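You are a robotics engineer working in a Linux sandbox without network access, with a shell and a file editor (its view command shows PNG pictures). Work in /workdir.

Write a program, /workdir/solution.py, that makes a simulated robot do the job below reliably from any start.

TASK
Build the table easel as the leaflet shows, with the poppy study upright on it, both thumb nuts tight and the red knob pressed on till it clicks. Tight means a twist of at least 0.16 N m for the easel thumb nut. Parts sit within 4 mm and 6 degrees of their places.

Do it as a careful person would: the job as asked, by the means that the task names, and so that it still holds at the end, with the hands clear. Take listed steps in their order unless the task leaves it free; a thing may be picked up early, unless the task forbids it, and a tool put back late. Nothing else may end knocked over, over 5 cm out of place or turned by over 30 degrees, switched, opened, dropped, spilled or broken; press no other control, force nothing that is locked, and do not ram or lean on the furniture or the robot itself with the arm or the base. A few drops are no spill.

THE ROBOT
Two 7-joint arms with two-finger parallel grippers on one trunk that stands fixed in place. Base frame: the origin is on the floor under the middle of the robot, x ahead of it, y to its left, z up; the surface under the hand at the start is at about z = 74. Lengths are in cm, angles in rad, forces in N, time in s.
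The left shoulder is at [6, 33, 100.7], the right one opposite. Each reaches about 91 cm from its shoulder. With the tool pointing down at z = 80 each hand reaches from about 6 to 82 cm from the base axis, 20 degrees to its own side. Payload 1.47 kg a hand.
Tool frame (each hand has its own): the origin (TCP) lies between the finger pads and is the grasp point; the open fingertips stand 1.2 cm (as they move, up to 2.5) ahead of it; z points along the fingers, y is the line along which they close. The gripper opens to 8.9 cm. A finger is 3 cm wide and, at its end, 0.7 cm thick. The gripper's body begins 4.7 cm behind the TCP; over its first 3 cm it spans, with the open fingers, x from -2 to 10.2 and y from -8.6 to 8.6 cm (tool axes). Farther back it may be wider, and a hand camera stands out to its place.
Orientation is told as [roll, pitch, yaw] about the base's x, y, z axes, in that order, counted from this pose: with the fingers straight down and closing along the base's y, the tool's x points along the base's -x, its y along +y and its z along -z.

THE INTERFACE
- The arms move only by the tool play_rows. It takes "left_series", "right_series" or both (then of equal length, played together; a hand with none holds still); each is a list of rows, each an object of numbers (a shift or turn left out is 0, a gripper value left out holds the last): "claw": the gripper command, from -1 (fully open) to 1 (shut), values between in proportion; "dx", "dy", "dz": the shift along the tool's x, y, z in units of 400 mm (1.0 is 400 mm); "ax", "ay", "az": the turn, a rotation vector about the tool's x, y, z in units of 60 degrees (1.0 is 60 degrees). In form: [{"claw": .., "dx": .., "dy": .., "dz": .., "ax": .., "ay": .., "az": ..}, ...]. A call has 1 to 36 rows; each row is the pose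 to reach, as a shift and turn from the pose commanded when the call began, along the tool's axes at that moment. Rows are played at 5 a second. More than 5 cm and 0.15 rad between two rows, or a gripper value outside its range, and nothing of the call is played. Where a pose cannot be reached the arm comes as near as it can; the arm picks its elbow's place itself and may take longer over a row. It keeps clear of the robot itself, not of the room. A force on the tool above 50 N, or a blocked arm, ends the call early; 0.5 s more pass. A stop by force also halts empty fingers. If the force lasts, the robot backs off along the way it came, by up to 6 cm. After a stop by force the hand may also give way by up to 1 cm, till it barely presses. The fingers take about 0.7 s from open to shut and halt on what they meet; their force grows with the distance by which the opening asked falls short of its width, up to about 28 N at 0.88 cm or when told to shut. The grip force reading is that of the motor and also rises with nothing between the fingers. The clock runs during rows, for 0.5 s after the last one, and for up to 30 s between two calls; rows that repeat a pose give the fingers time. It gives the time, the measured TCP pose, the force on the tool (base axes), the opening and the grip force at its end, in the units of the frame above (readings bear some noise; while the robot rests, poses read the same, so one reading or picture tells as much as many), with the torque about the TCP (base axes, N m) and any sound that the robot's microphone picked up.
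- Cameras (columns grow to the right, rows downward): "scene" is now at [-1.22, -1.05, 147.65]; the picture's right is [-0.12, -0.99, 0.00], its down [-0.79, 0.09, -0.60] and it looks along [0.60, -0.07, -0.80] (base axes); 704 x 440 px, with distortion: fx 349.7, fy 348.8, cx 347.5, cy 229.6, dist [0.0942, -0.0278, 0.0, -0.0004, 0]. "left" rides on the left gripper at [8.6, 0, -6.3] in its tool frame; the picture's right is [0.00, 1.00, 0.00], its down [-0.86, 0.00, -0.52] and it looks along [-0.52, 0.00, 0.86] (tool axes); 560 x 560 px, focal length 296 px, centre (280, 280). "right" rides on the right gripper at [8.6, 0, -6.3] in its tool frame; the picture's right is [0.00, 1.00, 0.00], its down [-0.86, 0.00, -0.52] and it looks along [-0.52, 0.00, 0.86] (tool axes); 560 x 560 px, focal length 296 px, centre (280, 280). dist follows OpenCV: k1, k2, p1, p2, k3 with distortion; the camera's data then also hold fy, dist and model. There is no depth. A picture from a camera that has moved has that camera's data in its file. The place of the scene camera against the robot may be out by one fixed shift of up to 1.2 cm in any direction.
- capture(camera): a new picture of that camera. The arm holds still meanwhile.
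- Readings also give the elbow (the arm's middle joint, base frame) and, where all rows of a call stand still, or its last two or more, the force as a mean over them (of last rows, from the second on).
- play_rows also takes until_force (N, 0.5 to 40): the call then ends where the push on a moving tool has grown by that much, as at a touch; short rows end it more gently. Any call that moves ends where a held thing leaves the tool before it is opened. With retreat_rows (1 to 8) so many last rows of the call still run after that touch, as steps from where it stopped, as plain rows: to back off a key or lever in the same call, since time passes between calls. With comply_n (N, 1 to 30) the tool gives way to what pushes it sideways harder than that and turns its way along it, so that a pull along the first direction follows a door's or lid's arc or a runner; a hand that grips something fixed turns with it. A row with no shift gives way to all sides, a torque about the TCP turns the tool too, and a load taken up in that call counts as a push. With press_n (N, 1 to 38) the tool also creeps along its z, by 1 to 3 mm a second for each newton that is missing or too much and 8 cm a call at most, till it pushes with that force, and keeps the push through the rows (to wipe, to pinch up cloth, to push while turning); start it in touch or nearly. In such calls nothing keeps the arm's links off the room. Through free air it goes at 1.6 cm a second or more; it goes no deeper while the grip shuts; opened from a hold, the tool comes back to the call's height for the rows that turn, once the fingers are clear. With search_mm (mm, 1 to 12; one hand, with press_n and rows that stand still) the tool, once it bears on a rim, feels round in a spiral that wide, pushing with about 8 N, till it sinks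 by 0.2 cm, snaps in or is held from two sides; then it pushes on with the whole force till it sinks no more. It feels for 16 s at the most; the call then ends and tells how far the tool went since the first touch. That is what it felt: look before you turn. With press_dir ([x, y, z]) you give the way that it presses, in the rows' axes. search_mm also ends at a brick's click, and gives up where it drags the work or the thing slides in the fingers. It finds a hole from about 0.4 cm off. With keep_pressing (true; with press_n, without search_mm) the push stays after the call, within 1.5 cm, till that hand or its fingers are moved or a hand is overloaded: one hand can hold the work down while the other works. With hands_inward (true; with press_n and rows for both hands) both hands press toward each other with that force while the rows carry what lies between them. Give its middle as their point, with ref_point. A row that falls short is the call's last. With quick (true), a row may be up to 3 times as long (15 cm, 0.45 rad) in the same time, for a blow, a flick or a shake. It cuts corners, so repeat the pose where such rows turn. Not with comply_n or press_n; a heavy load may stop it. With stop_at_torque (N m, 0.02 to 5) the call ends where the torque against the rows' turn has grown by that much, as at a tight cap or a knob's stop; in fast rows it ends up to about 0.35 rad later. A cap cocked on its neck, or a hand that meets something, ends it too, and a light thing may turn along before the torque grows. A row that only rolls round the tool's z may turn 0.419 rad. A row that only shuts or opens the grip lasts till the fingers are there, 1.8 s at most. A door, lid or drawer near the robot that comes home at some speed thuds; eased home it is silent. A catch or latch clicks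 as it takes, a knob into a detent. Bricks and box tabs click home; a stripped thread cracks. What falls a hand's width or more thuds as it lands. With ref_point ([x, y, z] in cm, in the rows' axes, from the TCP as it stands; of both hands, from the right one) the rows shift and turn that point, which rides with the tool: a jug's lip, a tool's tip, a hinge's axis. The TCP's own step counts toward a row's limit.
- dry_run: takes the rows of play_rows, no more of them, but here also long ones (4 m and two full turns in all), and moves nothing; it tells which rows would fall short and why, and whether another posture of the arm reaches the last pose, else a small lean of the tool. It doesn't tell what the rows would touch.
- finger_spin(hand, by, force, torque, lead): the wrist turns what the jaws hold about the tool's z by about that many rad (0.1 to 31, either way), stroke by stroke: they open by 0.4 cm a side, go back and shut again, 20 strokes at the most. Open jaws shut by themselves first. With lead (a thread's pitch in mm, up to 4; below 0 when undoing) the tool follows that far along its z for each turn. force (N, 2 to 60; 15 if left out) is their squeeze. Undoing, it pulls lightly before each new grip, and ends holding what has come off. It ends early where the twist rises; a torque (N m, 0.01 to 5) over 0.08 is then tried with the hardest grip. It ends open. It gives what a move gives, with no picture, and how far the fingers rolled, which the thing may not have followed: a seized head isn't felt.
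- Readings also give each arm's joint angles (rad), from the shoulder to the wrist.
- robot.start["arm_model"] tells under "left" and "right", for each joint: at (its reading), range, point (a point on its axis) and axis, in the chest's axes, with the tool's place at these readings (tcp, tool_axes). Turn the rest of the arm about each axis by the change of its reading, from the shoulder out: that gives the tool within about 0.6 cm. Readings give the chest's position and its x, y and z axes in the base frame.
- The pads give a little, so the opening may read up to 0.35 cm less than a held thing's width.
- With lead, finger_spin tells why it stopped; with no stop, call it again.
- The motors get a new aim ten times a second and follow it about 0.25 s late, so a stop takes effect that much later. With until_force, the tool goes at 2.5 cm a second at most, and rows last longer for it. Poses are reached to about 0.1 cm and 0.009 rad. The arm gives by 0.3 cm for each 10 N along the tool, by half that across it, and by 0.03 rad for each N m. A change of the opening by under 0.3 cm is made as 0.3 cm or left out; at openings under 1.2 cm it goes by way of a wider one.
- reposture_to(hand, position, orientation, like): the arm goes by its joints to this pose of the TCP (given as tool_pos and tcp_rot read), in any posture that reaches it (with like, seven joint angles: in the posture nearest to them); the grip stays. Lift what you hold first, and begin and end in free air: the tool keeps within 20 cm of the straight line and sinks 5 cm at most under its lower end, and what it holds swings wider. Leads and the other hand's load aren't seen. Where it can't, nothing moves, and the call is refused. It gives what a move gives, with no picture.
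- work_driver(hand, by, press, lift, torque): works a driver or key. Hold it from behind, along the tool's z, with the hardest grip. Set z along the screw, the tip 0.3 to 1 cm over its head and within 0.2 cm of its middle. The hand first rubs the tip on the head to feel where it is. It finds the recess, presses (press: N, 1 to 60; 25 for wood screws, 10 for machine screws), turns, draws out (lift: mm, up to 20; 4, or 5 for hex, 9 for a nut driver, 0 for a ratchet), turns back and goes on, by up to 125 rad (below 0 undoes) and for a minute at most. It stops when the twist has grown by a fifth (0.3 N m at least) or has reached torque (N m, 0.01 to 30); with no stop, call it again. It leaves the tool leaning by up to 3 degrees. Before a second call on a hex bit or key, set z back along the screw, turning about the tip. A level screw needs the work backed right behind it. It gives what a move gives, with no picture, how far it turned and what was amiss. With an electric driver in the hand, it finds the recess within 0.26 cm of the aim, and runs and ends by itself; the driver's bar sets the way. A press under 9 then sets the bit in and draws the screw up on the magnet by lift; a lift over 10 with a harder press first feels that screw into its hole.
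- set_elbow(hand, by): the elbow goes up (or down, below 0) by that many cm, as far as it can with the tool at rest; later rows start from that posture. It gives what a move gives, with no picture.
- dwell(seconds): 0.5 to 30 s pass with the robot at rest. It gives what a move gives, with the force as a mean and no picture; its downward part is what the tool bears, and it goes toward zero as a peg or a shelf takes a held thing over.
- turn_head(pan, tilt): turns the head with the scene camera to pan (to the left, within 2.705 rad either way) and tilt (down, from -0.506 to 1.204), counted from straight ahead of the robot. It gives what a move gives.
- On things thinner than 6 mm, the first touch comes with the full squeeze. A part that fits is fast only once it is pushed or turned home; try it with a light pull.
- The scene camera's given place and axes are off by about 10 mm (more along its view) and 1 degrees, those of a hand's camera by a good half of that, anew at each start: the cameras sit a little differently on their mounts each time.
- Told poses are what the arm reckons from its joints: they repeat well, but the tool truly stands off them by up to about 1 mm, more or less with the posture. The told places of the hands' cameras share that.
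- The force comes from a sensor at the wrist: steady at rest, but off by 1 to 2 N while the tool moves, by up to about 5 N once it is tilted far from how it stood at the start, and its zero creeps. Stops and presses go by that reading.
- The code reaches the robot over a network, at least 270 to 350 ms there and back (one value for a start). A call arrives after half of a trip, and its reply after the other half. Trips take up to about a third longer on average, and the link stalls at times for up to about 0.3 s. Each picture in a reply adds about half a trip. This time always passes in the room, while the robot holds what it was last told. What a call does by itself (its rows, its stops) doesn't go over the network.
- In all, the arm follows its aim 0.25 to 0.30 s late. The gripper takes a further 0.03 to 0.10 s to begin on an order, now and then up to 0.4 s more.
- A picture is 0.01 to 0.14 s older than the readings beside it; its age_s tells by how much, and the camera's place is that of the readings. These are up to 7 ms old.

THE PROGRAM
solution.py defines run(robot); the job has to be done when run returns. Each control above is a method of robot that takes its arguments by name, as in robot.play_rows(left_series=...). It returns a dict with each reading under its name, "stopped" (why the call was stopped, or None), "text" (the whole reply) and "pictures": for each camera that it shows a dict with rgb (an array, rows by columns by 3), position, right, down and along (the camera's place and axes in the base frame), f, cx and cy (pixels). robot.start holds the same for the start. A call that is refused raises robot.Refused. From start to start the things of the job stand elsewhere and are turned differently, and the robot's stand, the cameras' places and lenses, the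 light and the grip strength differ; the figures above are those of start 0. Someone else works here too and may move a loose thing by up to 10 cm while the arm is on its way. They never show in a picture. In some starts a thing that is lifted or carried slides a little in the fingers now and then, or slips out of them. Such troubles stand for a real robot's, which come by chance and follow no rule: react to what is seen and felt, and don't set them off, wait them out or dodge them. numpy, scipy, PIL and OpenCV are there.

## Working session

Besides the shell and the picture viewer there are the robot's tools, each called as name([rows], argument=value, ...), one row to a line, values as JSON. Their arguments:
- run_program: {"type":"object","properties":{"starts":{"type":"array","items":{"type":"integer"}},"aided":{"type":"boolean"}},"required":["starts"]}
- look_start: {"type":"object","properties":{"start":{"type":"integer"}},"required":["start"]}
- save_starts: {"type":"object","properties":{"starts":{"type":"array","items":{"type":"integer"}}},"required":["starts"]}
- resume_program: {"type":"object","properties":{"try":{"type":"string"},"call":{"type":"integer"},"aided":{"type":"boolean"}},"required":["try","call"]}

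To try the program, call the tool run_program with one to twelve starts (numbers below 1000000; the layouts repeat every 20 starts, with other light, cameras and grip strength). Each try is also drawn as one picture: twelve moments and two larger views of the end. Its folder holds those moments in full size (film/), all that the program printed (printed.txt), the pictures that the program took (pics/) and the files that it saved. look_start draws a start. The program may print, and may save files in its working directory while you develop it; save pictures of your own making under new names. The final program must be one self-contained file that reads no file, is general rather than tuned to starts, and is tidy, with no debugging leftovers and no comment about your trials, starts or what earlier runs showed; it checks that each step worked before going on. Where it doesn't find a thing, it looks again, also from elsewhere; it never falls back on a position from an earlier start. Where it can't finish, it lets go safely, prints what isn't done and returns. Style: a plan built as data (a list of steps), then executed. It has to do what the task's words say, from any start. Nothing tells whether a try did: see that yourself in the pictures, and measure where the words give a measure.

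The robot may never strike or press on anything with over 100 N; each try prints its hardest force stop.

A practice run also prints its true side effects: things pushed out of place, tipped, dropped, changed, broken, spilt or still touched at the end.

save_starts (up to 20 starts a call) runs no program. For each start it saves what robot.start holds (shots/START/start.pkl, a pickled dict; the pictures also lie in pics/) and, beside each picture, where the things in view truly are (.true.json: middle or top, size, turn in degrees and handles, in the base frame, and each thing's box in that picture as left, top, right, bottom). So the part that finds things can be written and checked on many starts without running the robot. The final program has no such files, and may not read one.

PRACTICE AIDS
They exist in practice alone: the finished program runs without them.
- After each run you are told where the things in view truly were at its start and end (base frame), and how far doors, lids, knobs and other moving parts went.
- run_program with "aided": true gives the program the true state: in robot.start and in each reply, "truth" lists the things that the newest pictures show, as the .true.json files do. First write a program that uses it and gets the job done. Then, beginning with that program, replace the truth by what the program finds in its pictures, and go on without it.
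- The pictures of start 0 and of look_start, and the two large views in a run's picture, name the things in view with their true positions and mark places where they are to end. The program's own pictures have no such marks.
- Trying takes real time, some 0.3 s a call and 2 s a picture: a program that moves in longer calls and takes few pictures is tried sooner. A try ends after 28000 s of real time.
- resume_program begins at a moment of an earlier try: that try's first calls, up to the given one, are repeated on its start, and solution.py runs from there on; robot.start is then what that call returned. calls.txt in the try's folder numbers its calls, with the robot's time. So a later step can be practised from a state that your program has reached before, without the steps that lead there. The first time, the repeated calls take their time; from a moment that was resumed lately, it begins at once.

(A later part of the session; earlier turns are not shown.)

run_program(starts=[52,53,54,55,56,57,58,59,60,61,62,63])

```text
start 52: the program ran to its end; ended at 2414 s after 1137 calls; force stops 1, the hardest at 50 N; side effects: ea board is still touched; picture: runs/020_start52/film.png
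truly, at the start (base frame, cm): easel base middle [49.6, -8.5, 75.4], turned 86.0 degrees; easel upright middle [32.7, 29.0, 74.8], turned -95.0 degrees; easel brace middle [52.1, 15.1, 76.4], turned -82.0 degrees; shelf pin middle [29.2, -17.0, 76.0], turned -87.0 degrees; steel washer middle [29.5, -24.6, 75.6], turned -87.0 degrees; easel upright middle [37.3, 22.7, 74.8], turned -91.0 degrees; easel brace middle [53.8, 8.5, 76.4], turned -121.0 degrees; shelf pin middle [29.4, -20.8, 76.0], turned -87.0 degrees; steel washer middle [29.7, -28.4, 75.6], turned -87.0 degrees; easel ledge middle [33.8, 3.6, 75.1], turned 73.0 degrees; easel mast middle [34.2, 18.1, 74.5], turned -88.0 degrees; easel cross rail middle [23.3, -1.8, 74.6], turned 92.0 degrees; poppy study board middle [41.5, -31.4, 81.5], turned -106.0 degrees; top clamp middle [59.4, 24.7, 74.9], turned 22.0 degrees; small water pot middle [25.4, -36.6, 76.5], turned -60.0 degrees; brush beaker middle [54.0, -30.6, 77.1], turned 163.0 degrees
truly, at the end (base frame, cm): easel base middle [49.6, -3.8, 75.4], turned 39.0 degrees; easel upright middle [42.5, -6.9, 84.7], turned -141.0 degrees; easel brace middle [40.7, -4.8, 77.2], turned 39.0 degrees; easel upright middle [54.0, 2.5, 84.7], turned 39.0 degrees; easel brace middle [52.3, 4.7, 77.2], turned 39.0 degrees; shelf pin middle [57.9, 0.9, 77.2], turned 34.0 degrees; steel washer middle [42.4, -6.9, 93.3], turned 141.0 degrees; easel ledge middle [48.9, -3.0, 81.3], turned 39.0 degrees; easel mast middle [48.2, -2.2, 87.0], turned 40.0 degrees; easel cross rail middle [48.2, -2.1, 92.6], turned -140.0 degrees; poppy study board middle [32.9, -44.0, 98.8], turned 0.0 degrees; top clamp middle [59.4, 24.7, 74.9], turned 22.0 degrees; small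 water pot middle [25.4, -36.6, 76.5], turned -60.0 degrees; brush beaker middle [54.0, -30.6, 77.1], turned 163.0 degrees; easel thumb nut middle [54.0, 2.6, 94.1], turned 35.0 degrees; easel thumb nut middle [42.4, -6.8, 94.1], turned -8.0 degrees
trouble: the study can be neither set down nor handed over
done up to left thumb nut t 2414.1 wall 9478

start 53: the program ran to its end; ended at 818 s after 477 calls; force stops 0; side effects: none; picture: runs/020_start53/film.png
truly, at the start (base frame, cm): easel base middle [52.3, -10.3, 75.4], turned -86.0 degrees; easel upright middle [39.2, 32.3, 74.8], turned -87.0 degrees; easel brace middle [46.5, 4.7, 76.4], turned -97.0 degrees; shelf pin middle [37.4, -15.8, 76.0], turned -119.0 degrees; steel washer middle [33.7, -22.5, 75.6], turned -119.0 degrees; easel upright middle [42.0, 25.0, 74.8], turned -82.0 degrees; easel brace middle [53.0, 6.3, 76.4], turned -101.0 degrees; shelf pin middle [35.6, -19.2, 76.0], turned -119.0 degrees; steel washer middle [31.9, -25.8, 75.6], turned -119.0 degrees; easel ledge middle [37.7, 1.5, 75.1], turned -91.0 degrees; easel mast middle [47.3, 19.0, 74.5], turned -88.0 degrees; easel cross rail middle [32.1, 5.7, 74.6], turned 89.0 degrees; poppy study board middle [63.6, -34.0, 81.5], turned -96.0 degrees; top clamp middle [65.7, 26.1, 74.9], turned 101.0 degrees; small water pot middle [30.4, -8.5, 76.5], turned 80.0 degrees; brush beaker middle [35.3, -42.6, 77.1], turned -167.0 degrees
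truly, at the end (base frame, cm): easel base middle [54.9, -6.7, 75.4], turned -16.0 degrees; easel upright middle [48.2, -2.8, 84.6], turned 164.0 degrees; easel brace middle [48.9, 0.0, 77.2], turned -16.0 degrees; shelf pin middle [62.6, -6.8, 80.4], turned -16.0 degrees; steel washer middle [62.6, -6.9, 93.3], turned -58.0 degrees; easel upright middle [62.6, -6.8, 84.6], turned 164.0 degrees; easel brace middle [63.4, -4.1, 77.2], turned -16.0 degrees; shelf pin middle [48.3, -2.4, 80.4], turned -14.0 degrees; steel washer middle [51.0, -0.3, 76.9], turned 48.0 degrees; easel ledge middle [55.1, -5.7, 81.9], turned -16.0 degrees; easel mast middle [55.4, -4.8, 87.0], turned 164.0 degrees; easel cross rail middle [55.4, -4.8, 92.6], turned 164.0 degrees; poppy study board middle [63.6, -34.0, 81.5], turned -96.0 degrees; top clamp middle [65.4, 26.7, 74.9], turned 103.0 degrees; small water pot middle [30.4, -8.5, 76.5], turned 80.0 degrees; brush beaker middle [35.3, -42.6, 77.1], turned -167.0 degrees
trouble: the nut does not get tight
done up to left washer t 817.5 wall 2201

start 54: the program ran to its end; ended at 928 s after 482 calls; force stops 0; side effects: none; picture: runs/020_start54/film.png
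truly, at the start (base frame, cm): easel base middle [70.8, -5.5, 75.4], turned 80.0 degrees; easel upright middle [56.7, 28.6, 74.8], turned -80.0 degrees; easel brace middle [63.4, 10.1, 76.4], turned -72.0 degrees; shelf pin middle [48.7, -13.8, 76.0], turned -108.0 degrees; steel washer middle [46.3, -21.1, 75.6], turned -108.0 degrees; easel upright middle [58.3, 23.6, 74.8], turned -90.0 degrees; easel brace middle [78.1, 11.2, 76.4], turned -89.0 degrees; shelf pin middle [47.5, -17.4, 76.0], turned -108.0 degrees; steel washer middle [45.2, -24.7, 75.6], turned -108.0 degrees; easel ledge middle [53.5, 4.2, 75.1], turned -97.0 degrees; easel mast middle [62.0, 18.8, 74.5], turned -84.0 degrees; easel cross rail middle [45.7, 4.3, 74.6], turned -91.0 degrees; poppy study board middle [60.9, -30.5, 81.5], turned -107.0 degrees; top clamp middle [68.1, 38.0, 74.9], turned 177.0 degrees; small water pot middle [51.7, -44.0, 76.5], turned -168.0 degrees; brush beaker middle [78.0, -32.2, 77.1], turned 12.0 degrees
truly, at the end (base frame, cm): easel base middle [54.1, 2.1, 75.4], turned 18.0 degrees; easel upright middle [60.6, 6.2, 84.6], turned -162.0 degrees; easel brace middle [59.7, 9.0, 77.2], turned 18.0 degrees; shelf pin middle [60.7, 6.0, 80.4], turned 17.0 degrees; steel washer middle [46.3, -21.1, 75.6], turned -108.0 degrees; easel upright middle [46.3, 1.7, 84.6], turned -162.0 degrees; easel brace middle [45.5, 4.5, 77.2], turned 18.0 degrees; shelf pin middle [46.3, 1.7, 80.4], turned 18.0 degrees; steel washer middle [45.2, -24.7, 75.6], turned -108.0 degrees; easel ledge middle [53.8, 3.0, 81.8], turned 18.0 degrees; easel mast middle [53.5, 4.0, 87.0], turned -162.0 degrees; easel cross rail middle [72.7, -30.0, 74.6], turned -120.0 degrees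; poppy study board middle [60.9, -30.5, 81.5], turned -107.0 degrees; top clamp middle [68.1, 38.0, 74.9], turned 177.0 degrees; small water pot middle [51.7, -44.0, 76.5], turned -168.0 degrees; brush beaker middle [78.0, -32.2, 77.1], turned 12.0 degrees
trouble: no hand can get at the mast
done up to ledge t 927.6 wall 2317

start 55: the program ran to its end; ended at 1295 s after 584 calls; force stops 0; side effects: none; picture: runs/020_start55/film.png
truly, at the start (base frame, cm): easel base middle [55.7, -8.6, 75.4], turned -91.0 degrees; easel upright middle [38.3, 24.9, 74.8], turned -108.0 degrees; easel brace middle [42.4, 6.6, 76.4], turned -91.0 degrees; shelf pin middle [33.8, -23.1, 76.0], turned -97.0 degrees; steel washer middle [33.0, -30.6, 75.6], turned -97.0 degrees; easel upright middle [41.8, 16.9, 74.8], turned -92.0 degrees; easel brace middle [60.0, 6.0, 76.4], turned -96.0 degrees; shelf pin middle [33.4, -26.8, 76.0], turned -97.0 degrees; steel washer middle [32.5, -34.4, 75.6], turned -97.0 degrees; easel ledge middle [40.1, -7.8, 75.1], turned -98.0 degrees; easel mast middle [51.1, 10.6, 74.5], turned -92.0 degrees; easel cross rail middle [31.0, -9.6, 74.6], turned -82.0 degrees; poppy study board middle [57.0, -33.9, 81.5], turned -63.0 degrees; top clamp middle [61.4, 27.9, 74.9], turned -31.0 degrees; small water pot middle [43.5, -30.8, 76.5], turned 131.0 degrees; brush beaker middle [35.5, -44.5, 77.1], turned 64.0 degrees
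truly, at the end (base frame, cm): easel base middle [51.2, -9.7, 75.4], turned -2.0 degrees; easel upright middle [43.9, -7.4, 84.6], turned 177.0 degrees; easel brace middle [58.9, -5.1, 77.2], turned -2.0 degrees; easel brace middle [43.9, -4.5, 77.2], turned -3.0 degrees; easel ledge middle [51.2, -8.7, 81.8], turned -2.0 degrees; easel mast middle [51.3, -7.7, 87.0], turned 178.0 degrees; easel cross rail middle [51.3, -7.8, 92.6], turned -2.0 degrees; poppy study board middle [51.3, -9.7, 88.9], turned -2.0 degrees; top clamp middle [51.3, -8.2, 96.1], turned -2.0 degrees; small water pot middle [44.0, -14.4, 77.3], turned 126.0 degrees; brush beaker middle [58.0, -15.0, 77.9], turned 84.0 degrees; easel thumb nut middle [58.8, -8.1, 94.1], turned -108.0 degrees; easel thumb nut middle [43.9, -7.5, 94.1], turned -158.0 degrees; mast knob middle [51.4, -7.7, 99.6], turned -93.0 degrees; green tube middle [35.7, 40.1, 74.8], turned 8.0 degrees; yellow putty middle [47.3, 39.5, 74.8], turned -82.0 degrees
done up to brush beaker t 1295.0 wall 4150

start 56: the program ran to its end; ended at 1399 s after 644 calls; force stops 0; side effects: none; picture: runs/020_start56/film.png
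truly, at the start (base frame, cm): easel base middle [69.8, -8.1, 75.4], turned 91.0 degrees; easel upright middle [54.6, 25.2, 74.8], turned -106.0 degrees; easel brace middle [57.0, -0.9, 76.4], turned -91.0 degrees; shelf pin middle [48.1, -29.8, 76.0], turned -97.0 degrees; steel washer middle [47.2, -37.3, 75.6], turned -97.0 degrees; easel upright middle [46.9, 18.2, 74.8], turned -86.0 degrees; easel brace middle [66.7, 6.6, 76.4], turned -109.0 degrees; shelf pin middle [47.7, -33.6, 76.0], turned -97.0 degrees; steel washer middle [46.8, -41.1, 75.6], turned -97.0 degrees; easel ledge middle [48.3, -2.5, 75.1], turned -77.0 degrees; easel mast middle [50.8, 13.8, 74.5], turned -89.0 degrees; easel cross rail middle [38.4, 0.2, 74.6], turned -88.0 degrees; poppy study board middle [64.3, -29.0, 81.5], turned -87.0 degrees; top clamp middle [81.3, 17.1, 74.9], turned -154.0 degrees; small water pot middle [72.3, -26.2, 76.5], turned 4.0 degrees; brush beaker middle [57.1, -17.4, 77.1], turned -35.0 degrees
truly, at the end (base frame, cm): easel base middle [54.0, -4.0, 75.4], turned 17.0 degrees; easel upright middle [46.3, -4.4, 84.6], turned -163.0 degrees; easel brace middle [59.7, 2.9, 77.2], turned 17.0 degrees; easel upright middle [60.6, 0.1, 84.6], turned -164.0 degrees; easel brace middle [45.4, -1.6, 77.2], turned 17.0 degrees; easel ledge middle [53.7, -3.1, 81.8], turned 18.0 degrees; easel mast middle [53.5, -2.1, 87.0], turned 18.0 degrees; easel cross rail middle [53.4, -2.1, 92.6], turned -162.0 degrees; poppy study board middle [54.0, -4.0, 88.9], turned 18.0 degrees; top clamp middle [53.7, -2.6, 96.0], turned 18.0 degrees; small water pot middle [48.9, -10.9, 77.3], turned 45.0 degrees; brush beaker middle [62.2, -6.7, 77.9], turned 84.0 degrees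; easel thumb nut middle [46.4, -4.4, 94.1], turned 104.0 degrees; easel thumb nut middle [60.6, 0.1, 94.1], turned -40.0 degrees; mast knob middle [53.5, -2.0, 99.6], turned 73.0 degrees; green tube middle [45.7, 40.1, 74.8], turned 8.0 degrees
done up to brush beaker t 1399.0 wall 4341

start 57: the program ran to its end; ended at 1185 s after 535 calls; force stops 0; side effects: none; picture: runs/020_start57/film.png
truly, at the start (base frame, cm): easel base middle [60.8, -3.9, 75.4], turned -16.0 degrees; easel upright middle [49.8, 33.9, 74.8], turned -78.0 degrees; easel brace middle [51.6, 11.5, 76.4], turned -110.0 degrees; shelf pin middle [35.9, -15.4, 76.0], turned -85.0 degrees; steel washer middle [36.6, -23.0, 75.6], turned -85.0 degrees; easel upright middle [55.2, 27.0, 74.8], turned -80.0 degrees; easel brace middle [71.1, 11.2, 76.4], turned -68.0 degrees; shelf pin middle [36.2, -19.2, 76.0], turned -85.0 degrees; steel washer middle [36.9, -26.8, 75.6], turned -85.0 degrees; easel ledge middle [41.5, 2.4, 75.1], turned 95.0 degrees; easel mast middle [51.1, 18.1, 74.5], turned -90.0 degrees; easel cross rail middle [34.0, -2.4, 74.6], turned -93.0 degrees; poppy study board middle [53.9, -32.4, 81.5], turned -75.0 degrees; top clamp middle [70.7, 18.5, 74.9], turned -138.0 degrees; small water pot middle [42.1, -44.7, 76.5], turned 101.0 degrees; brush beaker middle [65.1, -25.8, 77.1], turned -106.0 degrees
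truly, at the end (base frame, cm): easel base middle [58.9, -4.0, 75.4], turned -17.0 degrees; easel upright middle [52.3, 0.1, 84.6], turned 162.0 degrees; easel brace middle [67.5, -1.4, 77.2], turned -17.0 degrees; shelf pin middle [52.2, 0.0, 80.4], turned -20.0 degrees; easel upright middle [66.6, -4.2, 84.6], turned 163.0 degrees; easel brace middle [53.1, 2.9, 77.2], turned -17.0 degrees; shelf pin middle [66.6, -4.3, 80.4], turned -20.0 degrees; easel ledge middle [59.2, -3.0, 81.8], turned -17.0 degrees; easel mast middle [59.5, -2.0, 87.0], turned 163.0 degrees; easel cross rail middle [59.4, -2.1, 92.6], turned -17.0 degrees; poppy study board middle [59.0, -3.9, 88.9], turned -17.0 degrees; top clamp middle [59.3, -2.5, 96.0], turned -17.0 degrees; small water pot middle [50.8, -6.7, 77.3], turned -73.0 degrees; brush beaker middle [64.2, -10.8, 77.9], turned 61.0 degrees; easel thumb nut middle [52.3, 0.0, 94.1], turned -161.0 degrees; easel thumb nut middle [66.6, -4.2, 94.1], turned -18.0 degrees
done up to brush beaker t 1184.4 wall 4095

start 58: the program ran to its end; ended at 1244 s after 560 calls; force stops 0; side effects: none; picture: runs/020_start58/film.png
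truly, at the start (base frame, cm): easel base middle [60.7, -6.0, 75.4], turned -76.0 degrees; easel upright middle [50.4, 31.1, 74.8], turned -96.0 degrees; easel brace middle [52.9, 11.1, 76.4], turned -57.0 degrees; shelf pin middle [41.9, -21.9, 76.0], turned -108.0 degrees; steel washer middle [39.5, -29.1, 75.6], turned -108.0 degrees; easel upright middle [42.9, 24.8, 74.8], turned -101.0 degrees; easel brace middle [71.1, 9.5, 76.4], turned -87.0 degrees; shelf pin middle [40.7, -25.5, 76.0], turned -108.0 degrees; steel washer middle [38.3, -32.7, 75.6], turned -108.0 degrees; easel ledge middle [42.1, -3.4, 75.1], turned -97.0 degrees; easel mast middle [50.2, 15.4, 74.5], turned -90.0 degrees; easel cross rail middle [34.5, 9.3, 74.6], turned -89.0 degrees; poppy study board middle [59.9, -28.2, 81.5], turned -67.0 degrees; top clamp middle [58.8, 39.4, 74.9], turned 5.0 degrees; small water pot middle [59.4, -44.1, 76.5], turned 48.0 degrees; brush beaker middle [46.1, -44.2, 77.1], turned -104.0 degrees
truly, at the end (base frame, cm): easel base middle [59.1, -4.1, 75.4], turned -18.0 degrees; easel upright middle [52.6, 0.1, 84.6], turned 161.0 degrees; easel upright middle [66.9, -4.6, 84.6], turned 161.0 degrees; easel brace middle [53.5, 2.9, 77.2], turned -19.0 degrees; shelf pin middle [52.6, 0.1, 80.4], turned -25.0 degrees; easel ledge middle [59.5, -3.2, 81.8], turned -18.0 degrees; easel mast middle [59.8, -2.2, 87.0], turned 162.0 degrees; easel cross rail middle [59.7, -2.3, 92.6], turned -18.0 degrees; poppy study board middle [59.2, -4.1, 88.9], turned -18.0 degrees; top clamp middle [59.6, -2.8, 96.1], turned -18.0 degrees; small water pot middle [51.0, -6.6, 77.3], turned 33.0 degrees; brush beaker middle [64.2, -11.1, 77.9], turned -93.0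 degrees; easel thumb nut middle [66.9, -4.6, 94.1], turned 15.0 degrees; easel thumb nut middle [52.6, 0.1, 94.1], turned 167.0 degrees; mast knob middle [59.8, -2.2, 99.6], turned -159.0 degrees; green tube middle [40.7, 45.1, 74.8], turned 8.0 degrees
done up to brush beaker t 1244.1 wall 4166

start 59: the program ran to its end; ended at 1190 s after 553 calls; force stops 0; side effects: none; picture: runs/020_start59/film.png
truly, at the start (base frame, cm): easel base middle [55.5, -13.4, 75.4], turned -107.0 degrees; easel upright middle [43.2, 27.1, 74.8], turned -122.0 degrees; easel brace middle [47.0, 3.4, 76.4], turned -103.0 degrees; shelf pin middle [37.0, -22.7, 76.0], turned -88.0 degrees; steel washer middle [37.3, -30.3, 75.6], turned -88.0 degrees; easel upright middle [41.7, 17.4, 74.8], turned -86.0 degrees; easel brace middle [53.4, 5.2, 76.4], turned -105.0 degrees; shelf pin middle [37.2, -26.5, 76.0], turned -88.0 degrees; steel washer middle [37.4, -34.1, 75.6], turned -88.0 degrees; easel ledge middle [39.0, -3.2, 75.1], turned -95.0 degrees; easel mast middle [47.5, 11.3, 74.5], turned -95.0 degrees; easel cross rail middle [29.9, -7.7, 74.6], turned -107.0 degrees; poppy study board middle [59.7, -37.4, 81.5], turned -115.0 degrees; top clamp middle [67.4, 20.2, 74.9], turned 45.0 degrees; small water pot middle [33.0, -41.9, 76.5], turned -23.0 degrees; brush beaker middle [38.2, -55.1, 77.1], turned -63.0 degrees
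truly, at the end (base frame, cm): easel base middle [56.9, -10.4, 75.4], turned 14.0 degrees; easel upright middle [49.1, -10.3, 84.6], turned -167.0 degrees; easel brace middle [62.9, -3.8, 77.2], turned 14.0 degrees; shelf pin middle [49.1, -10.1, 80.4], turned 12.0 degrees; easel upright middle [63.6, -6.7, 84.6], turned -167.0 degrees; easel brace middle [48.4, -7.5, 77.2], turned 14.0 degrees; easel ledge middle [56.6, -9.4, 81.8], turned 14.0 degrees; easel mast middle [56.4, -8.4, 87.0], turned -165.0 degrees; easel cross rail middle [56.3, -8.5, 92.6], turned -165.0 degrees; poppy study board middle [56.8, -10.4, 88.9], turned 14.0 degrees; top clamp middle [56.6, -8.9, 96.0], turned 15.0 degrees; small water pot middle [51.3, -17.0, 77.3], turned -9.0 degrees; brush beaker middle [64.9, -13.6, 77.9], turned -28.0 degrees; easel thumb nut middle [63.6, -6.7, 94.1], turned -102.0 degrees; easel thumb nut middle [49.2, -10.3, 94.1], turned -48.0 degrees; mast knob middle [56.4, -8.4, 99.6], turned 144.0 degrees
done up to brush beaker t 1189.8 wall 4026

start 60: the program ran to its end; ended at 1223 s after 605 calls; force stops 0; side effects: none; picture: runs/020_start60/film.png
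truly, at the start (base frame, cm): easel base middle [67.9, -10.3, 75.4], turned -70.0 degrees; easel upright middle [48.0, 31.8, 74.8], turned -68.0 degrees; easel brace middle [69.8, 6.6, 76.4], turned -80.0 degrees; shelf pin middle [43.4, -16.7, 76.0], turned -101.0 degrees; steel washer middle [41.9, -24.1, 75.6], turned -101.0 degrees; easel upright middle [61.0, 23.1, 74.8], turned -82.0 degrees; easel brace middle [76.5, 6.1, 76.4], turned -105.0 degrees; shelf pin middle [42.6, -20.4, 76.0], turned -101.0 degrees; steel washer middle [41.1, -27.9, 75.6], turned -101.0 degrees; easel ledge middle [51.7, 2.7, 75.1], turned -88.0 degrees; easel mast middle [61.3, 17.9, 74.5], turned -92.0 degrees; easel cross rail middle [36.8, 6.4, 74.6], turned 89.0 degrees; poppy study board middle [60.6, -36.2, 81.5], turned -66.0 degrees; top clamp middle [82.8, 20.5, 74.9], turned 176.0 degrees; small water pot middle [61.3, -51.4, 76.5], turned 131.0 degrees; brush beaker middle [51.1, -14.1, 77.1], turned 107.0 degrees
truly, at the end (base frame, cm): easel base middle [59.5, -3.9, 75.4], turned -19.0 degrees; easel upright middle [67.3, -4.4, 84.6], turned 160.0 degrees; easel brace middle [68.2, -1.7, 77.2], turned -19.0 degrees; shelf pin middle [67.3, -4.4, 80.4], turned -19.0 degrees; steel washer middle [67.2, -4.4, 93.3], turned 4.0 degrees; easel upright middle [53.1, 0.5, 84.6], turned 161.0 degrees; easel brace middle [54.0, 3.2, 77.2], turned -19.0 degrees; shelf pin middle [53.1, 0.4, 80.4], turned -25.0 degrees; steel washer middle [53.1, 0.4, 93.4], turned -86.0 degrees; easel ledge middle [59.8, -2.9, 81.8], turned -19.0 degrees; easel mast middle [60.2, -2.0, 87.0], turned 161.0 degrees; easel cross rail middle [60.2, -2.0, 92.6], turned 162.0 degrees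; poppy study board middle [60.6, -36.2, 81.5], turned -66.0 degrees; top clamp middle [82.8, 20.5, 74.9], turned 176.0 degrees; small water pot middle [61.3, -51.4, 76.5], turned 131.0 degrees; brush beaker middle [51.1, -14.1, 77.1], turned 107.0 degrees
trouble: no hand can get at the nut
done up to right thumb nut t 1222.5 wall 3326

start 61: the program ran to its end; ended at 1324 s after 561 calls; force stops 0; side effects: ea rail on the floor; ea base is still touched; picture: runs/020_start61/film.png
truly, at the start (base frame, cm): easel base middle [53.1, -20.8, 75.4], turned 93.0 degrees; easel upright middle [36.5, 20.7, 74.8], turned -110.0 degrees; easel brace middle [46.4, -4.9, 76.4], turned -59.0 degrees; shelf pin middle [32.7, -28.1, 76.0], turned -88.0 degrees; steel washer middle [32.9, -35.7, 75.6], turned -88.0 degrees; easel upright middle [40.1, 13.3, 74.8], turned -94.0 degrees; easel brace middle [64.0, -1.1, 76.4], turned -103.0 degrees; shelf pin middle [32.8, -31.9, 76.0], turned -88.0 degrees; steel washer middle [33.0, -39.5, 75.6], turned -88.0 degrees; easel ledge middle [38.5, -11.6, 75.1], turned -98.0 degrees; easel mast middle [44.0, 6.8, 74.5], turned -92.0 degrees; easel cross rail middle [28.9, -6.0, 74.6], turned -82.0 degrees; poppy study board middle [62.3, -45.3, 81.5], turned -66.0 degrees; top clamp middle [62.8, 7.4, 74.9], turned -36.0 degrees; small water pot middle [50.2, -39.4, 76.5], turned -55.0 degrees; brush beaker middle [39.7, -57.4, 77.1], turned -173.0 degrees
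truly, at the end (base frame, cm): easel base middle [20.4, -25.9, 75.4], turned 110.0 degrees; easel upright middle [21.0, -33.7, 84.6], turned -70.0 degrees; easel brace middle [13.2, -20.6, 77.2], turned 110.0 degrees; shelf pin middle [30.8, -37.1, 76.0], turned -80.0 degrees; steel washer middle [31.5, -42.6, 74.7], turned -59.0 degrees; easel upright middle [15.9, -19.6, 84.6], turned -69.0 degrees; easel brace middle [18.3, -34.6, 77.2], turned 110.0 degrees; shelf pin middle [16.0, -19.6, 80.4], turned -69.0 degrees; steel washer middle [31.8, -46.5, 74.7], turned -70.0 degrees; easel ledge middle [54.9, 21.1, 75.1], turned -90.0 degrees; easel mast middle [44.0, 6.8, 74.5], turned -92.0 degrees; poppy study board middle [62.3, -45.3, 81.5], turned -66.0 degrees; top clamp middle [62.8, 7.4, 74.9], turned -36.0 degrees; small water pot middle [50.2, -39.4, 76.5], turned -55.0 degrees; brush beaker middle [39.7, -57.4, 77.1], turned -173.0 degrees; easel thumb nut middle [34.7, -51.2, 74.6], turned 138.0 degrees
trouble: the rail cannot be found
done up to right pin t 1323.5 wall 3514

start 62: the program ran to its end; ended at 1267 s after 594 calls; force stops 0; side effects: none; picture: runs/020_start62/film.png
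truly, at the start (base frame, cm): easel base middle [60.9, -11.0, 75.4], turned -75.0 degrees; easel upright middle [57.6, 29.9, 74.8], turned -90.0 degrees; easel brace middle [45.7, 6.0, 76.4], turned -65.0 degrees; shelf pin middle [41.0, -24.3, 76.0], turned -98.0 degrees; steel washer middle [39.9, -31.8, 75.6], turned -98.0 degrees; easel upright middle [50.7, 23.2, 74.8], turned -109.0 degrees; easel brace middle [64.1, 4.7, 76.4], turned -101.0 degrees; shelf pin middle [40.4, -28.1, 76.0], turned -98.0 degrees; steel washer middle [39.4, -35.6, 75.6], turned -98.0 degrees; easel ledge middle [43.4, -7.4, 75.1], turned -82.0 degrees; easel mast middle [48.6, 12.0, 74.5], turned -80.0 degrees; easel cross rail middle [34.2, -8.3, 74.6], turned 98.0 degrees; poppy study board middle [60.0, -34.1, 81.5], turned -89.0 degrees; top clamp middle [70.1, 11.1, 74.9], turned -112.0 degrees; small water pot middle [48.3, -30.3, 76.5], turned 3.0 degrees; brush beaker middle [40.2, -47.3, 77.1], turned 128.0 degrees
truly, at the end (base frame, cm): easel base middle [49.4, -7.3, 75.4], turned 5.0 degrees; easel upright middle [56.7, -4.7, 84.6], turned -176.0 degrees; easel brace middle [56.4, -1.8, 77.2], turned 5.0 degrees; easel upright middle [41.8, -6.0, 84.6], turned -176.0 degrees; easel brace middle [41.5, -3.1, 77.2], turned 5.0 degrees; shelf pin middle [41.7, -6.0, 80.4], turned 4.0 degrees; steel washer middle [41.8, -6.1, 93.3], turned -28.0 degrees; easel ledge middle [49.3, -6.3, 81.8], turned 5.0 degrees; easel mast middle [49.2, -5.3, 87.0], turned 6.0 degrees; easel cross rail middle [49.2, -5.4, 92.6], turned -174.0 degrees; poppy study board middle [49.5, -7.3, 88.9], turned 6.0 degrees; top clamp middle [49.3, -5.9, 96.0], turned 6.0 degrees; small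 water pot middle [42.9, -12.9, 77.3], turned -81.0 degrees; brush beaker middle [56.9, -11.7, 77.9], turned 125.0 degrees; easel thumb nut middle [56.7, -4.7, 94.1], turned -145.0 degrees; easel thumb nut middle [41.8, -6.1, 94.1], turned 59.0 degrees
done up to brush beaker t 1267.0 wall 4201

start 63: the program ran to its end; ended at 870 s after 492 calls; force stops 0; side effects: none; picture: runs/020_start63/film.png
truly, at the start (base frame, cm): easel base middle [56.3, -15.9, 75.4], turned 10.0 degrees; easel upright middle [42.9, 26.2, 74.8], turned -96.0 degrees; easel brace middle [55.1, 1.1, 76.4], turned -77.0 degrees; shelf pin middle [32.3, -19.0, 76.0], turned -76.0 degrees; steel washer middle [34.1, -26.4, 75.6], turned -76.0 degrees; easel upright middle [45.2, 18.6, 74.8], turned -101.0 degrees; easel brace middle [65.7, 3.7, 76.4], turned -103.0 degrees; shelf pin middle [33.2, -22.7, 76.0], turned -76.0 degrees; steel washer middle [35.0, -30.1, 75.6], turned -76.0 degrees; easel ledge middle [36.9, -4.1, 75.1], turned -95.0 degrees; easel mast middle [49.9, 11.7, 74.5], turned -82.0 degrees; easel cross rail middle [28.5, -2.1, 74.6], turned -94.0 degrees; poppy study board middle [54.8, -37.5, 81.5], turned -90.0 degrees; top clamp middle [72.3, 18.3, 74.9], turned 42.0 degrees; small water pot middle [65.4, -31.7, 76.5], turned -65.0 degrees; brush beaker middle [34.2, -44.2, 77.1], turned 109.0 degrees
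truly, at the end (base frame, cm): easel base middle [55.0, -10.8, 75.4], turned -9.0 degrees; easel upright middle [48.0, -7.6, 84.6], turned 171.0 degrees; easel brace middle [63.2, -7.2, 77.2], turned -9.0 degrees; shelf pin middle [28.6, -18.8, 74.9], turned 114.0 degrees; steel washer middle [34.1, -26.1, 75.6], turned -76.0 degrees; easel upright middle [62.8, -10.0, 84.6], turned -9.0 degrees; easel brace middle [48.4, -4.7, 77.2], turned -9.0 degrees; shelf pin middle [33.1, -22.1, 76.0], turned -76.0 degrees; steel washer middle [35.0, -29.8, 75.6], turned -76.0 degrees; easel ledge middle [36.9, -4.1, 75.1], turned -95.0 degrees; easel mast middle [49.9, 11.7, 74.5], turned -82.0 degrees; easel cross rail middle [28.5, -2.1, 74.6], turned -94.0 degrees; poppy study board middle [54.8, -37.5, 81.5], turned -90.0 degrees; top clamp middle [72.3, 18.3, 74.9], turned 42.0 degrees; small water pot middle [65.4, -31.7, 76.5], turned -65.0 degrees; brush beaker middle [34.2, -44.2, 77.1], turned 109.0 degrees
trouble: no hand can get at the pin
done up to left brace t 869.9 wall 2054
```

```bash
cd /workdir; for n in 52 53 54 55 56 57 58 59 60 61 62 63; do echo "== $n"; grep -E "TROUBLE|GAVE UP|CRASH|found again|missed|relay|hand over" runs/020_start$n/dbg.txt | cut -c1-150 | head -24; done; cat lg.sh
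```

```text
== 52
  31   70.5 found again: base [45.894 -9.182 74.016] [-0.001 -0.001  1.   ] True
  36   83.6 missed
  42   97.2 missed
  57  129.7 missed
  63  144.7 missed
  75  168.1 missed
  81  181.8 missed
  89  197.1 TROUBLE the base could not be turned
  97  212.7 missed
 103  226.7 missed
 117  256.0 missed
 123  267.7 missed
 135  295.8 missed
 141  306.5 missed
 153  329.6 missed
 154  331.1 TROUBLE the base could not be turned
 175  381.2 missed
 199  421.6 found again: base [46.807 -9.195 73.984] [ 0.    -0.001  1.   ] True
 276  570.9 relay brace
 322  650.7 relay brace
 414  806.1 found again: base [48.421 -8.036 74.005] [-0. -0.  1.] True
 766 1707.9 TROUBLE in put_in the study does not go in
 768 1711.9 TROUBLE the study does not go in
 873 1899.5 TROUBLE in put_in the study does not go in
== 53
  72  144.2 found again: base [52.141 -8.459 74.003] [-0.005  0.001  1.   ] True
 181  314.5 relay pin
 265  460.4 TROUBLE the ledge slipped out of the fingers
 271  463.5 found again: ledge [54.846 11.669 74.   ] [-0.002  0.     1.   ] True
 304  526.0 TROUBLE the mast slipped out of the fingers
 310  529.2 found again: mast [35.616 19.121 74.483] [-0.    -1.    -0.001] True
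 475  810.8 GAVE UP Traceback (most recent call last):
== 54
  22   66.2 missed
  28   74.3 found again: ledge [54.072 -1.753 74.004] [0.001 0.001 1.   ] True
 164  311.0 relay brace
 169  324.1 missed
 248  453.4 TROUBLE the pin is not in its place
 399  711.6 TROUBLE the mast is not in its place
 436  807.6 found again: mast [64.504 12.654 76.175] [0.343 0.939 0.017] False
 436  807.6 relay mast
 436  807.6 TROUBLE no hand can get at the mast
 438  807.6 relay mast
 438  807.6 TROUBLE no hand can get at the mast
 452  853.5 relay mast
 452  853.5 TROUBLE no hand can get at the mast
 466  887.7 relay mast
 466  887.7 TROUBLE no hand can get at the mast
 480  921.9 relay mast
 480  921.9 TROUBLE no hand can get at the mast
 480  921.9 GAVE UP Traceback (most recent call last):
== 55
  56  124.3 found again: base [ 52.852 -12.194  74.025] [-0.    -0.001  1.   ] True
 159  296.7 relay brace
== 56
  75  152.5 missed
 183  330.1 relay brace
 287  505.7 TROUBLE the ledge slipped out of the fingers
 293  508.9 found again: ledge [ 49.713 -51.119  74.004] [0.    0.001 1.   ] True
 549 1240.0 relay knob
== 57
 112  194.1 relay brace
== 58
  55  117.8 found again: base [59.416 -5.379 73.994] [-0.002  0.001  1.   ] True
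 145  280.2 relay brace
== 59
  31   74.0 found again: base [ 58.473 -11.677  74.014] [0.002 0.001 1.   ] True
== 60
  55  119.7 found again: base [59.434 -5.478 73.959] [0.004 0.001 1.   ] True
 120  237.2 relay brace
 165  308.7 relay brace
 265  470.1 found again: ledge [73.16  31.933 74.001] [-0.001  0.001  1.   ] True
 435  894.4 relay nut
 444  909.5 missed
 455  927.6 TROUBLE the nut slipped out of the fingers
 462  932.2 found again: nut [45.797 -3.586 74.001] [ 0. -0.  1.] True
 462  932.2 relay nut
 470  948.0 missed
 479  966.5 TROUBLE no hand can get at the nut
 481  966.5 relay nut
 481  966.5 TROUBLE no hand can get at the nut
 495  995.9 relay nut
 503 1010.1 missed
 514 1030.7 missed
 546 1096.1 found again: nut [45.466 -4.148 74.122] [-0.019 -0.728  0.685] False
 546 1096.1 TROUBLE no hand can get at the nut
 560 1133.2 relay nut
 568 1147.8 missed
 579 1168.4 missed
 588 1187.5 TROUBLE no hand can get at the nut
 603 1217.6 relay nut
 603 1217.6 TROUBLE no hand can get at the nut
== 61
  63  128.3 found again: base [49.736 -8.57  73.998] [0.    0.001 1.   ] True
 152  284.4 relay brace
 207  384.5 TROUBLE the pin slipped out of the fingers
 219  402.4 found again: pin [ 54.231 -23.867  74.499] [ 0.941  0.065 -0.332] False
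 219  402.4 relay pin
 249  464.2 found again: pin [ 30.786 -37.103  76.024] [ 0.603 -0.01  -0.798] False
 316  629.3 TROUBLE the rail cannot be found
 355  736.9 TROUBLE the rail cannot be found
 406  882.6 TROUBLE the rail cannot be found
 457 1027.0 TROUBLE the rail cannot be found
 508 1171.0 TROUBLE the rail cannot be found
 559 1312.1 TROUBLE the rail cannot be found
 559 1312.1 GAVE UP Traceback (most recent call last):
== 62
  50  105.3 found again: base [50.842 -8.935 74.005] [ 0.001 -0.     1.   ] True
 139  249.6 relay brace
 387  648.1 TROUBLE the nut slipped out of the fingers
 399  664.0 found again: nut [76.186 14.381 73.999] [-0.  0.  1.] True
 424  849.8 relay nut
== 63
 114  208.8 relay brace
 160  279.9 relay pin
 177  311.3 relay pin
 193  335.1 relay pin
 209  358.6 relay pin
 225  382.6 relay pin
 241  406.7 relay pin
 257  429.6 relay pin
 282  484.6 found again: pin [ 28.413 -19.39   74.975] [-0.738  0.15   0.658] False
 291  506.8 missed
 306  535.5 TROUBLE the pin slipped out of the fingers
 320  556.5 found again: pin [ 42.613 -19.439  74.582] [ 0.334 -0.012 -0.943] False
 320  556.5 relay pin
 341  596.7 relay pin
 359  627.7 relay pin
 375  651.8 relay pin
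 391  676.5 relay pin
 407  701.0 relay pin
 423  725.6 relay pin
 433  739.0 TROUBLE the pin slipped out of the fingers
 448  761.4 found again: pin [ 28.547 -18.764  75.027] [ 0.956  0.197 -0.217] False
 460  795.3 relay pin
 460  795.3 TROUBLE no hand can get at the pin
 462  795.3 relay pin
#!/bin/bash
# lg.sh run from-pattern [lines]: compact log
grep -v "^ *[0-9]* *[0-9.]*       " runs/$1/dbg.txt | sed -n "/$2/,\$p" | grep -v "^  File\|^    \S\|^     *[~^]\| None force" | sed 's/stopped in row \([0-9]*\) ([a-z]* hand): the force on the tool changed by as much as was asked;.* force \[/TOUCH \1 [/; s/  */ /g' | cut -c1-170 | head -${3:-80}
```

```bash
cd /workdir; sed -n 1,62p runs/020_start52/dbg.txt | cut -c1-220 | sed 's/  */ /g'
```

```text
 1 1.6 left reposture_to None force [-0.1 -0.5 0.3] opening 8.880
 3 8.8 left reposture_to None force [-0.2 -0.4 0.2] opening 8.880
 5 12.3 left reposture_to None force [-0.2 -0.4 0. ] opening 8.880
 7 19.7 right reposture_to None force [-0.3 0.4 0.1] opening 8.880
 9 26.6 right reposture_to None force [ 0.9 -0.2 -0.2] opening 8.880
 11 30.4 right reposture_to None force [-1. -0.4 -0.2] opening 8.880
 12 30.4 base 0.983 [1.000 1.000 0.910 0.970 1.000 1.000]
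 12 30.4 base 0.620 [0.610 0.660 0.600 0.600 0.610 0.630]
 13 33.8 right reposture_to None force [-0.2 -0.9 -0.3] opening 8.880
 15 36.6 right reposture_to None force [-0.1 0.2 0.3] opening 8.880
 16 38.5 left reposture_to None force [-0.2 -0.4 0. ] opening 8.880
 17 38.5 base 0.999 [1.000 1.000 1.000 0.990 1.000 1.000 1.000 1.000]
 17 38.5 base 0.633 [0.620 0.660 0.630 0.620 0.610 0.630 0.630 0.650]
 17 38.5 leaflet [71.943 -3.966 73.545] [-0.002 -0. 1. ] True 1.000 1.000 0.500 629
 17 38.5 stand [ 41.503 -31.371 73.967] [ 0.001 -0.004 1. ] True 0.646 0.813 0.250 979
 17 38.5 stand [ 41.503 -31.371 73.967] [-0.001 0.004 1. ] True 0.646 0.815 0.750 978
 17 38.5 stand [ 29.477 -23.127 74.002] [ 0. -0. 1.] True 0.537 0.354 0.233 935
 17 38.5 stand [ 29.474 -23.126 74.001] [-0. 0.001 1. ] True 0.537 0.354 0.500 933
 17 38.5 tray [ 29.533 -22.481 73.993] [ 0. -0. 1.] True 0.658 0.587 0.500 1152
 17 38.5 tray [ 29.52 -22.616 73.992] [-0.001 0.001 1. ] True 0.658 0.793 0.500 1030
 17 38.5 ledge [33.8 3.571 74.025] [-0.001 -0.001 1. ] True 0.615 0.913 0.500 1497
 17 38.5 ledge [33.769 3.582 74.01 ] [0. 0. 1.] True 0.615 0.477 0.500 1480
 17 38.5 rail [23.369 -1.792 74.013] [-0. 0. 1.] True 0.736 0.915 0.500 721
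 17 38.5 rail [23.372 -1.8 74.014] [ 0. -0. 1.] True 0.736 0.918 0.500 720
 17 38.5 rail [35.411 23.127 73.996] [ 0. -0. 1.] True 0.500 0.557 0.500 449
 17 38.5 rail [35.459 23.135 73.995] [-0. 0. 1.] True 0.500 0.539 0.500 453
 17 38.5 rail [30.86 29.582 74. ] [-0. 0.001 1. ] True 0.493 0.651 0.500 407
 17 38.5 rail [30.881 29.579 73.999] [ 0. -0.001 1. ] True 0.493 0.659 0.500 411
 17 38.5 upright [31.483 29.069 74.01 ] [ 0. -1. -0.] True 0.681 0.894 0.033 355
 17 38.5 upright [31.536 29.061 74.011] [-0. -1. 0.] True 0.681 0.951 0.265 369
 17 38.5 upright [36.024 22.671 74.014] [-0. -1. -0.] True 0.675 0.756 0.045 393
 17 38.5 upright [36.049 22.671 74.014] [ 0. -1. 0.] True 0.675 0.836 0.486 384
 17 38.5 upright [36.024 22.671 74.014] [-0. -1. -0.] True 0.675 0.756 0.045 393
 17 38.5 upright [36.049 22.671 74.014] [ 0. -1. 0.] True 0.675 0.836 0.486 384
 17 38.5 mast [33.805 18.005 74.027] [-0. -1. -0.001] True 0.842 0.841 0.125 620
 17 38.5 mast [33.811 18.005 74.028] [ 0. -1. 0.001] True 0.842 0.848 0.786 627
 17 38.5 clamp [59.412 24.679 74.006] [0. 0. 1.] True 0.703 0.913 0.944 196
 17 38.5 clamp [59.409 24.668 74.005] [-0. 0. 1.] True 0.703 0.865 0.056 195
 17 38.5 brace [54.221 8.201 74.007] [0. 0. 1.] True 0.643 0.453 0.500 232
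 17 38.5 brace [54.248 8.281 74.006] [0. 0. 1.] True 0.643 0.475 0.500 227
 17 38.5 brace [52.919 8.291 73.999] [-0. -0. 1.] True 0.643 0.267 0.500 240
 17 38.5 brace [53.085 8.023 73.999] [-0. 0. 1.] True 0.643 0.427 0.500 239
 17 38.5 brace [53.739 8.505 74.011] [0. 0. 1.] True 0.643 0.924 0.500 217
 17 38.5 brace [53.739 8.507 74.011] [0. 0. 1.] True 0.643 0.915 0.500 219
 17 38.5 brace [54.185 9.527 74.001] [-0. -0. 1.] True 0.643 0.367 0.500 209
 17 38.5 brace [53.62 7.234 74.001] [-0. 0. 1.] True 0.643 0.315 0.500 246
 17 38.5 brace [52.574 15.104 74.005] [0. 0. 1.] True 0.574 0.452 0.500 193
 17 38.5 brace [52.087 16.187 74. ] [-0. 0. 1.] True 0.574 0.254 0.500 186
 17 38.5 brace [51.366 13.644 74.001] [-0. -0. 1.] True 0.574 0.361 0.500 215
 17 38.5 brace [52.09 15.039 74.008] [-0. 0. 1.] True 0.574 0.819 0.500 199
 17 38.5 brace [52.088 15.041 74.008] [-0. 0. 1.] True 0.574 0.818 0.500 198
 17 38.5 brace [52.32 15.757 74. ] [0. 0. 1.] True 0.574 0.357 0.500 199
 17 38.5 brace [51.085 15.338 74.002] [0. 0. 1.] True 0.574 0.305 0.500 186
 17 38.5 brace [52.171 14.954 74. ] [-0. 0. 1.] True 0.574 0.317 0.500 215
 17 38.5 brace [52.572 15.101 74.005] [0. 0. 1.] True 0.574 0.455 0.500 192
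 17 38.5 brace [52.087 16.187 74. ] [-0. 0. 1.] True 0.574 0.254 0.500 186
 17 38.5 brace [51.392 13.629 74. ] [-0. -0. 1.] True 0.574 0.357 0.500 211
 17 38.5 brace [52.09 15.038 74.008] [-0. 0. 1.] True 0.574 0.817 0.500 197
 17 38.5 brace [52.088 15.041 74.008] [-0. 0. 1.] True 0.574 0.818 0.500 198
 17 38.5 brace [52.32 15.757 74. ] [0. 0. 1.] True 0.574 0.357 0.500 199
 17 38.5 brace [51.085 15.338 74.002] [0. 0. 1.] True 0.574 0.305 0.500 186
 17 38.5 brace [52.182 14.956 74. ] [-0. 0. 1.] True 0.574 0.296 0.500 211
```

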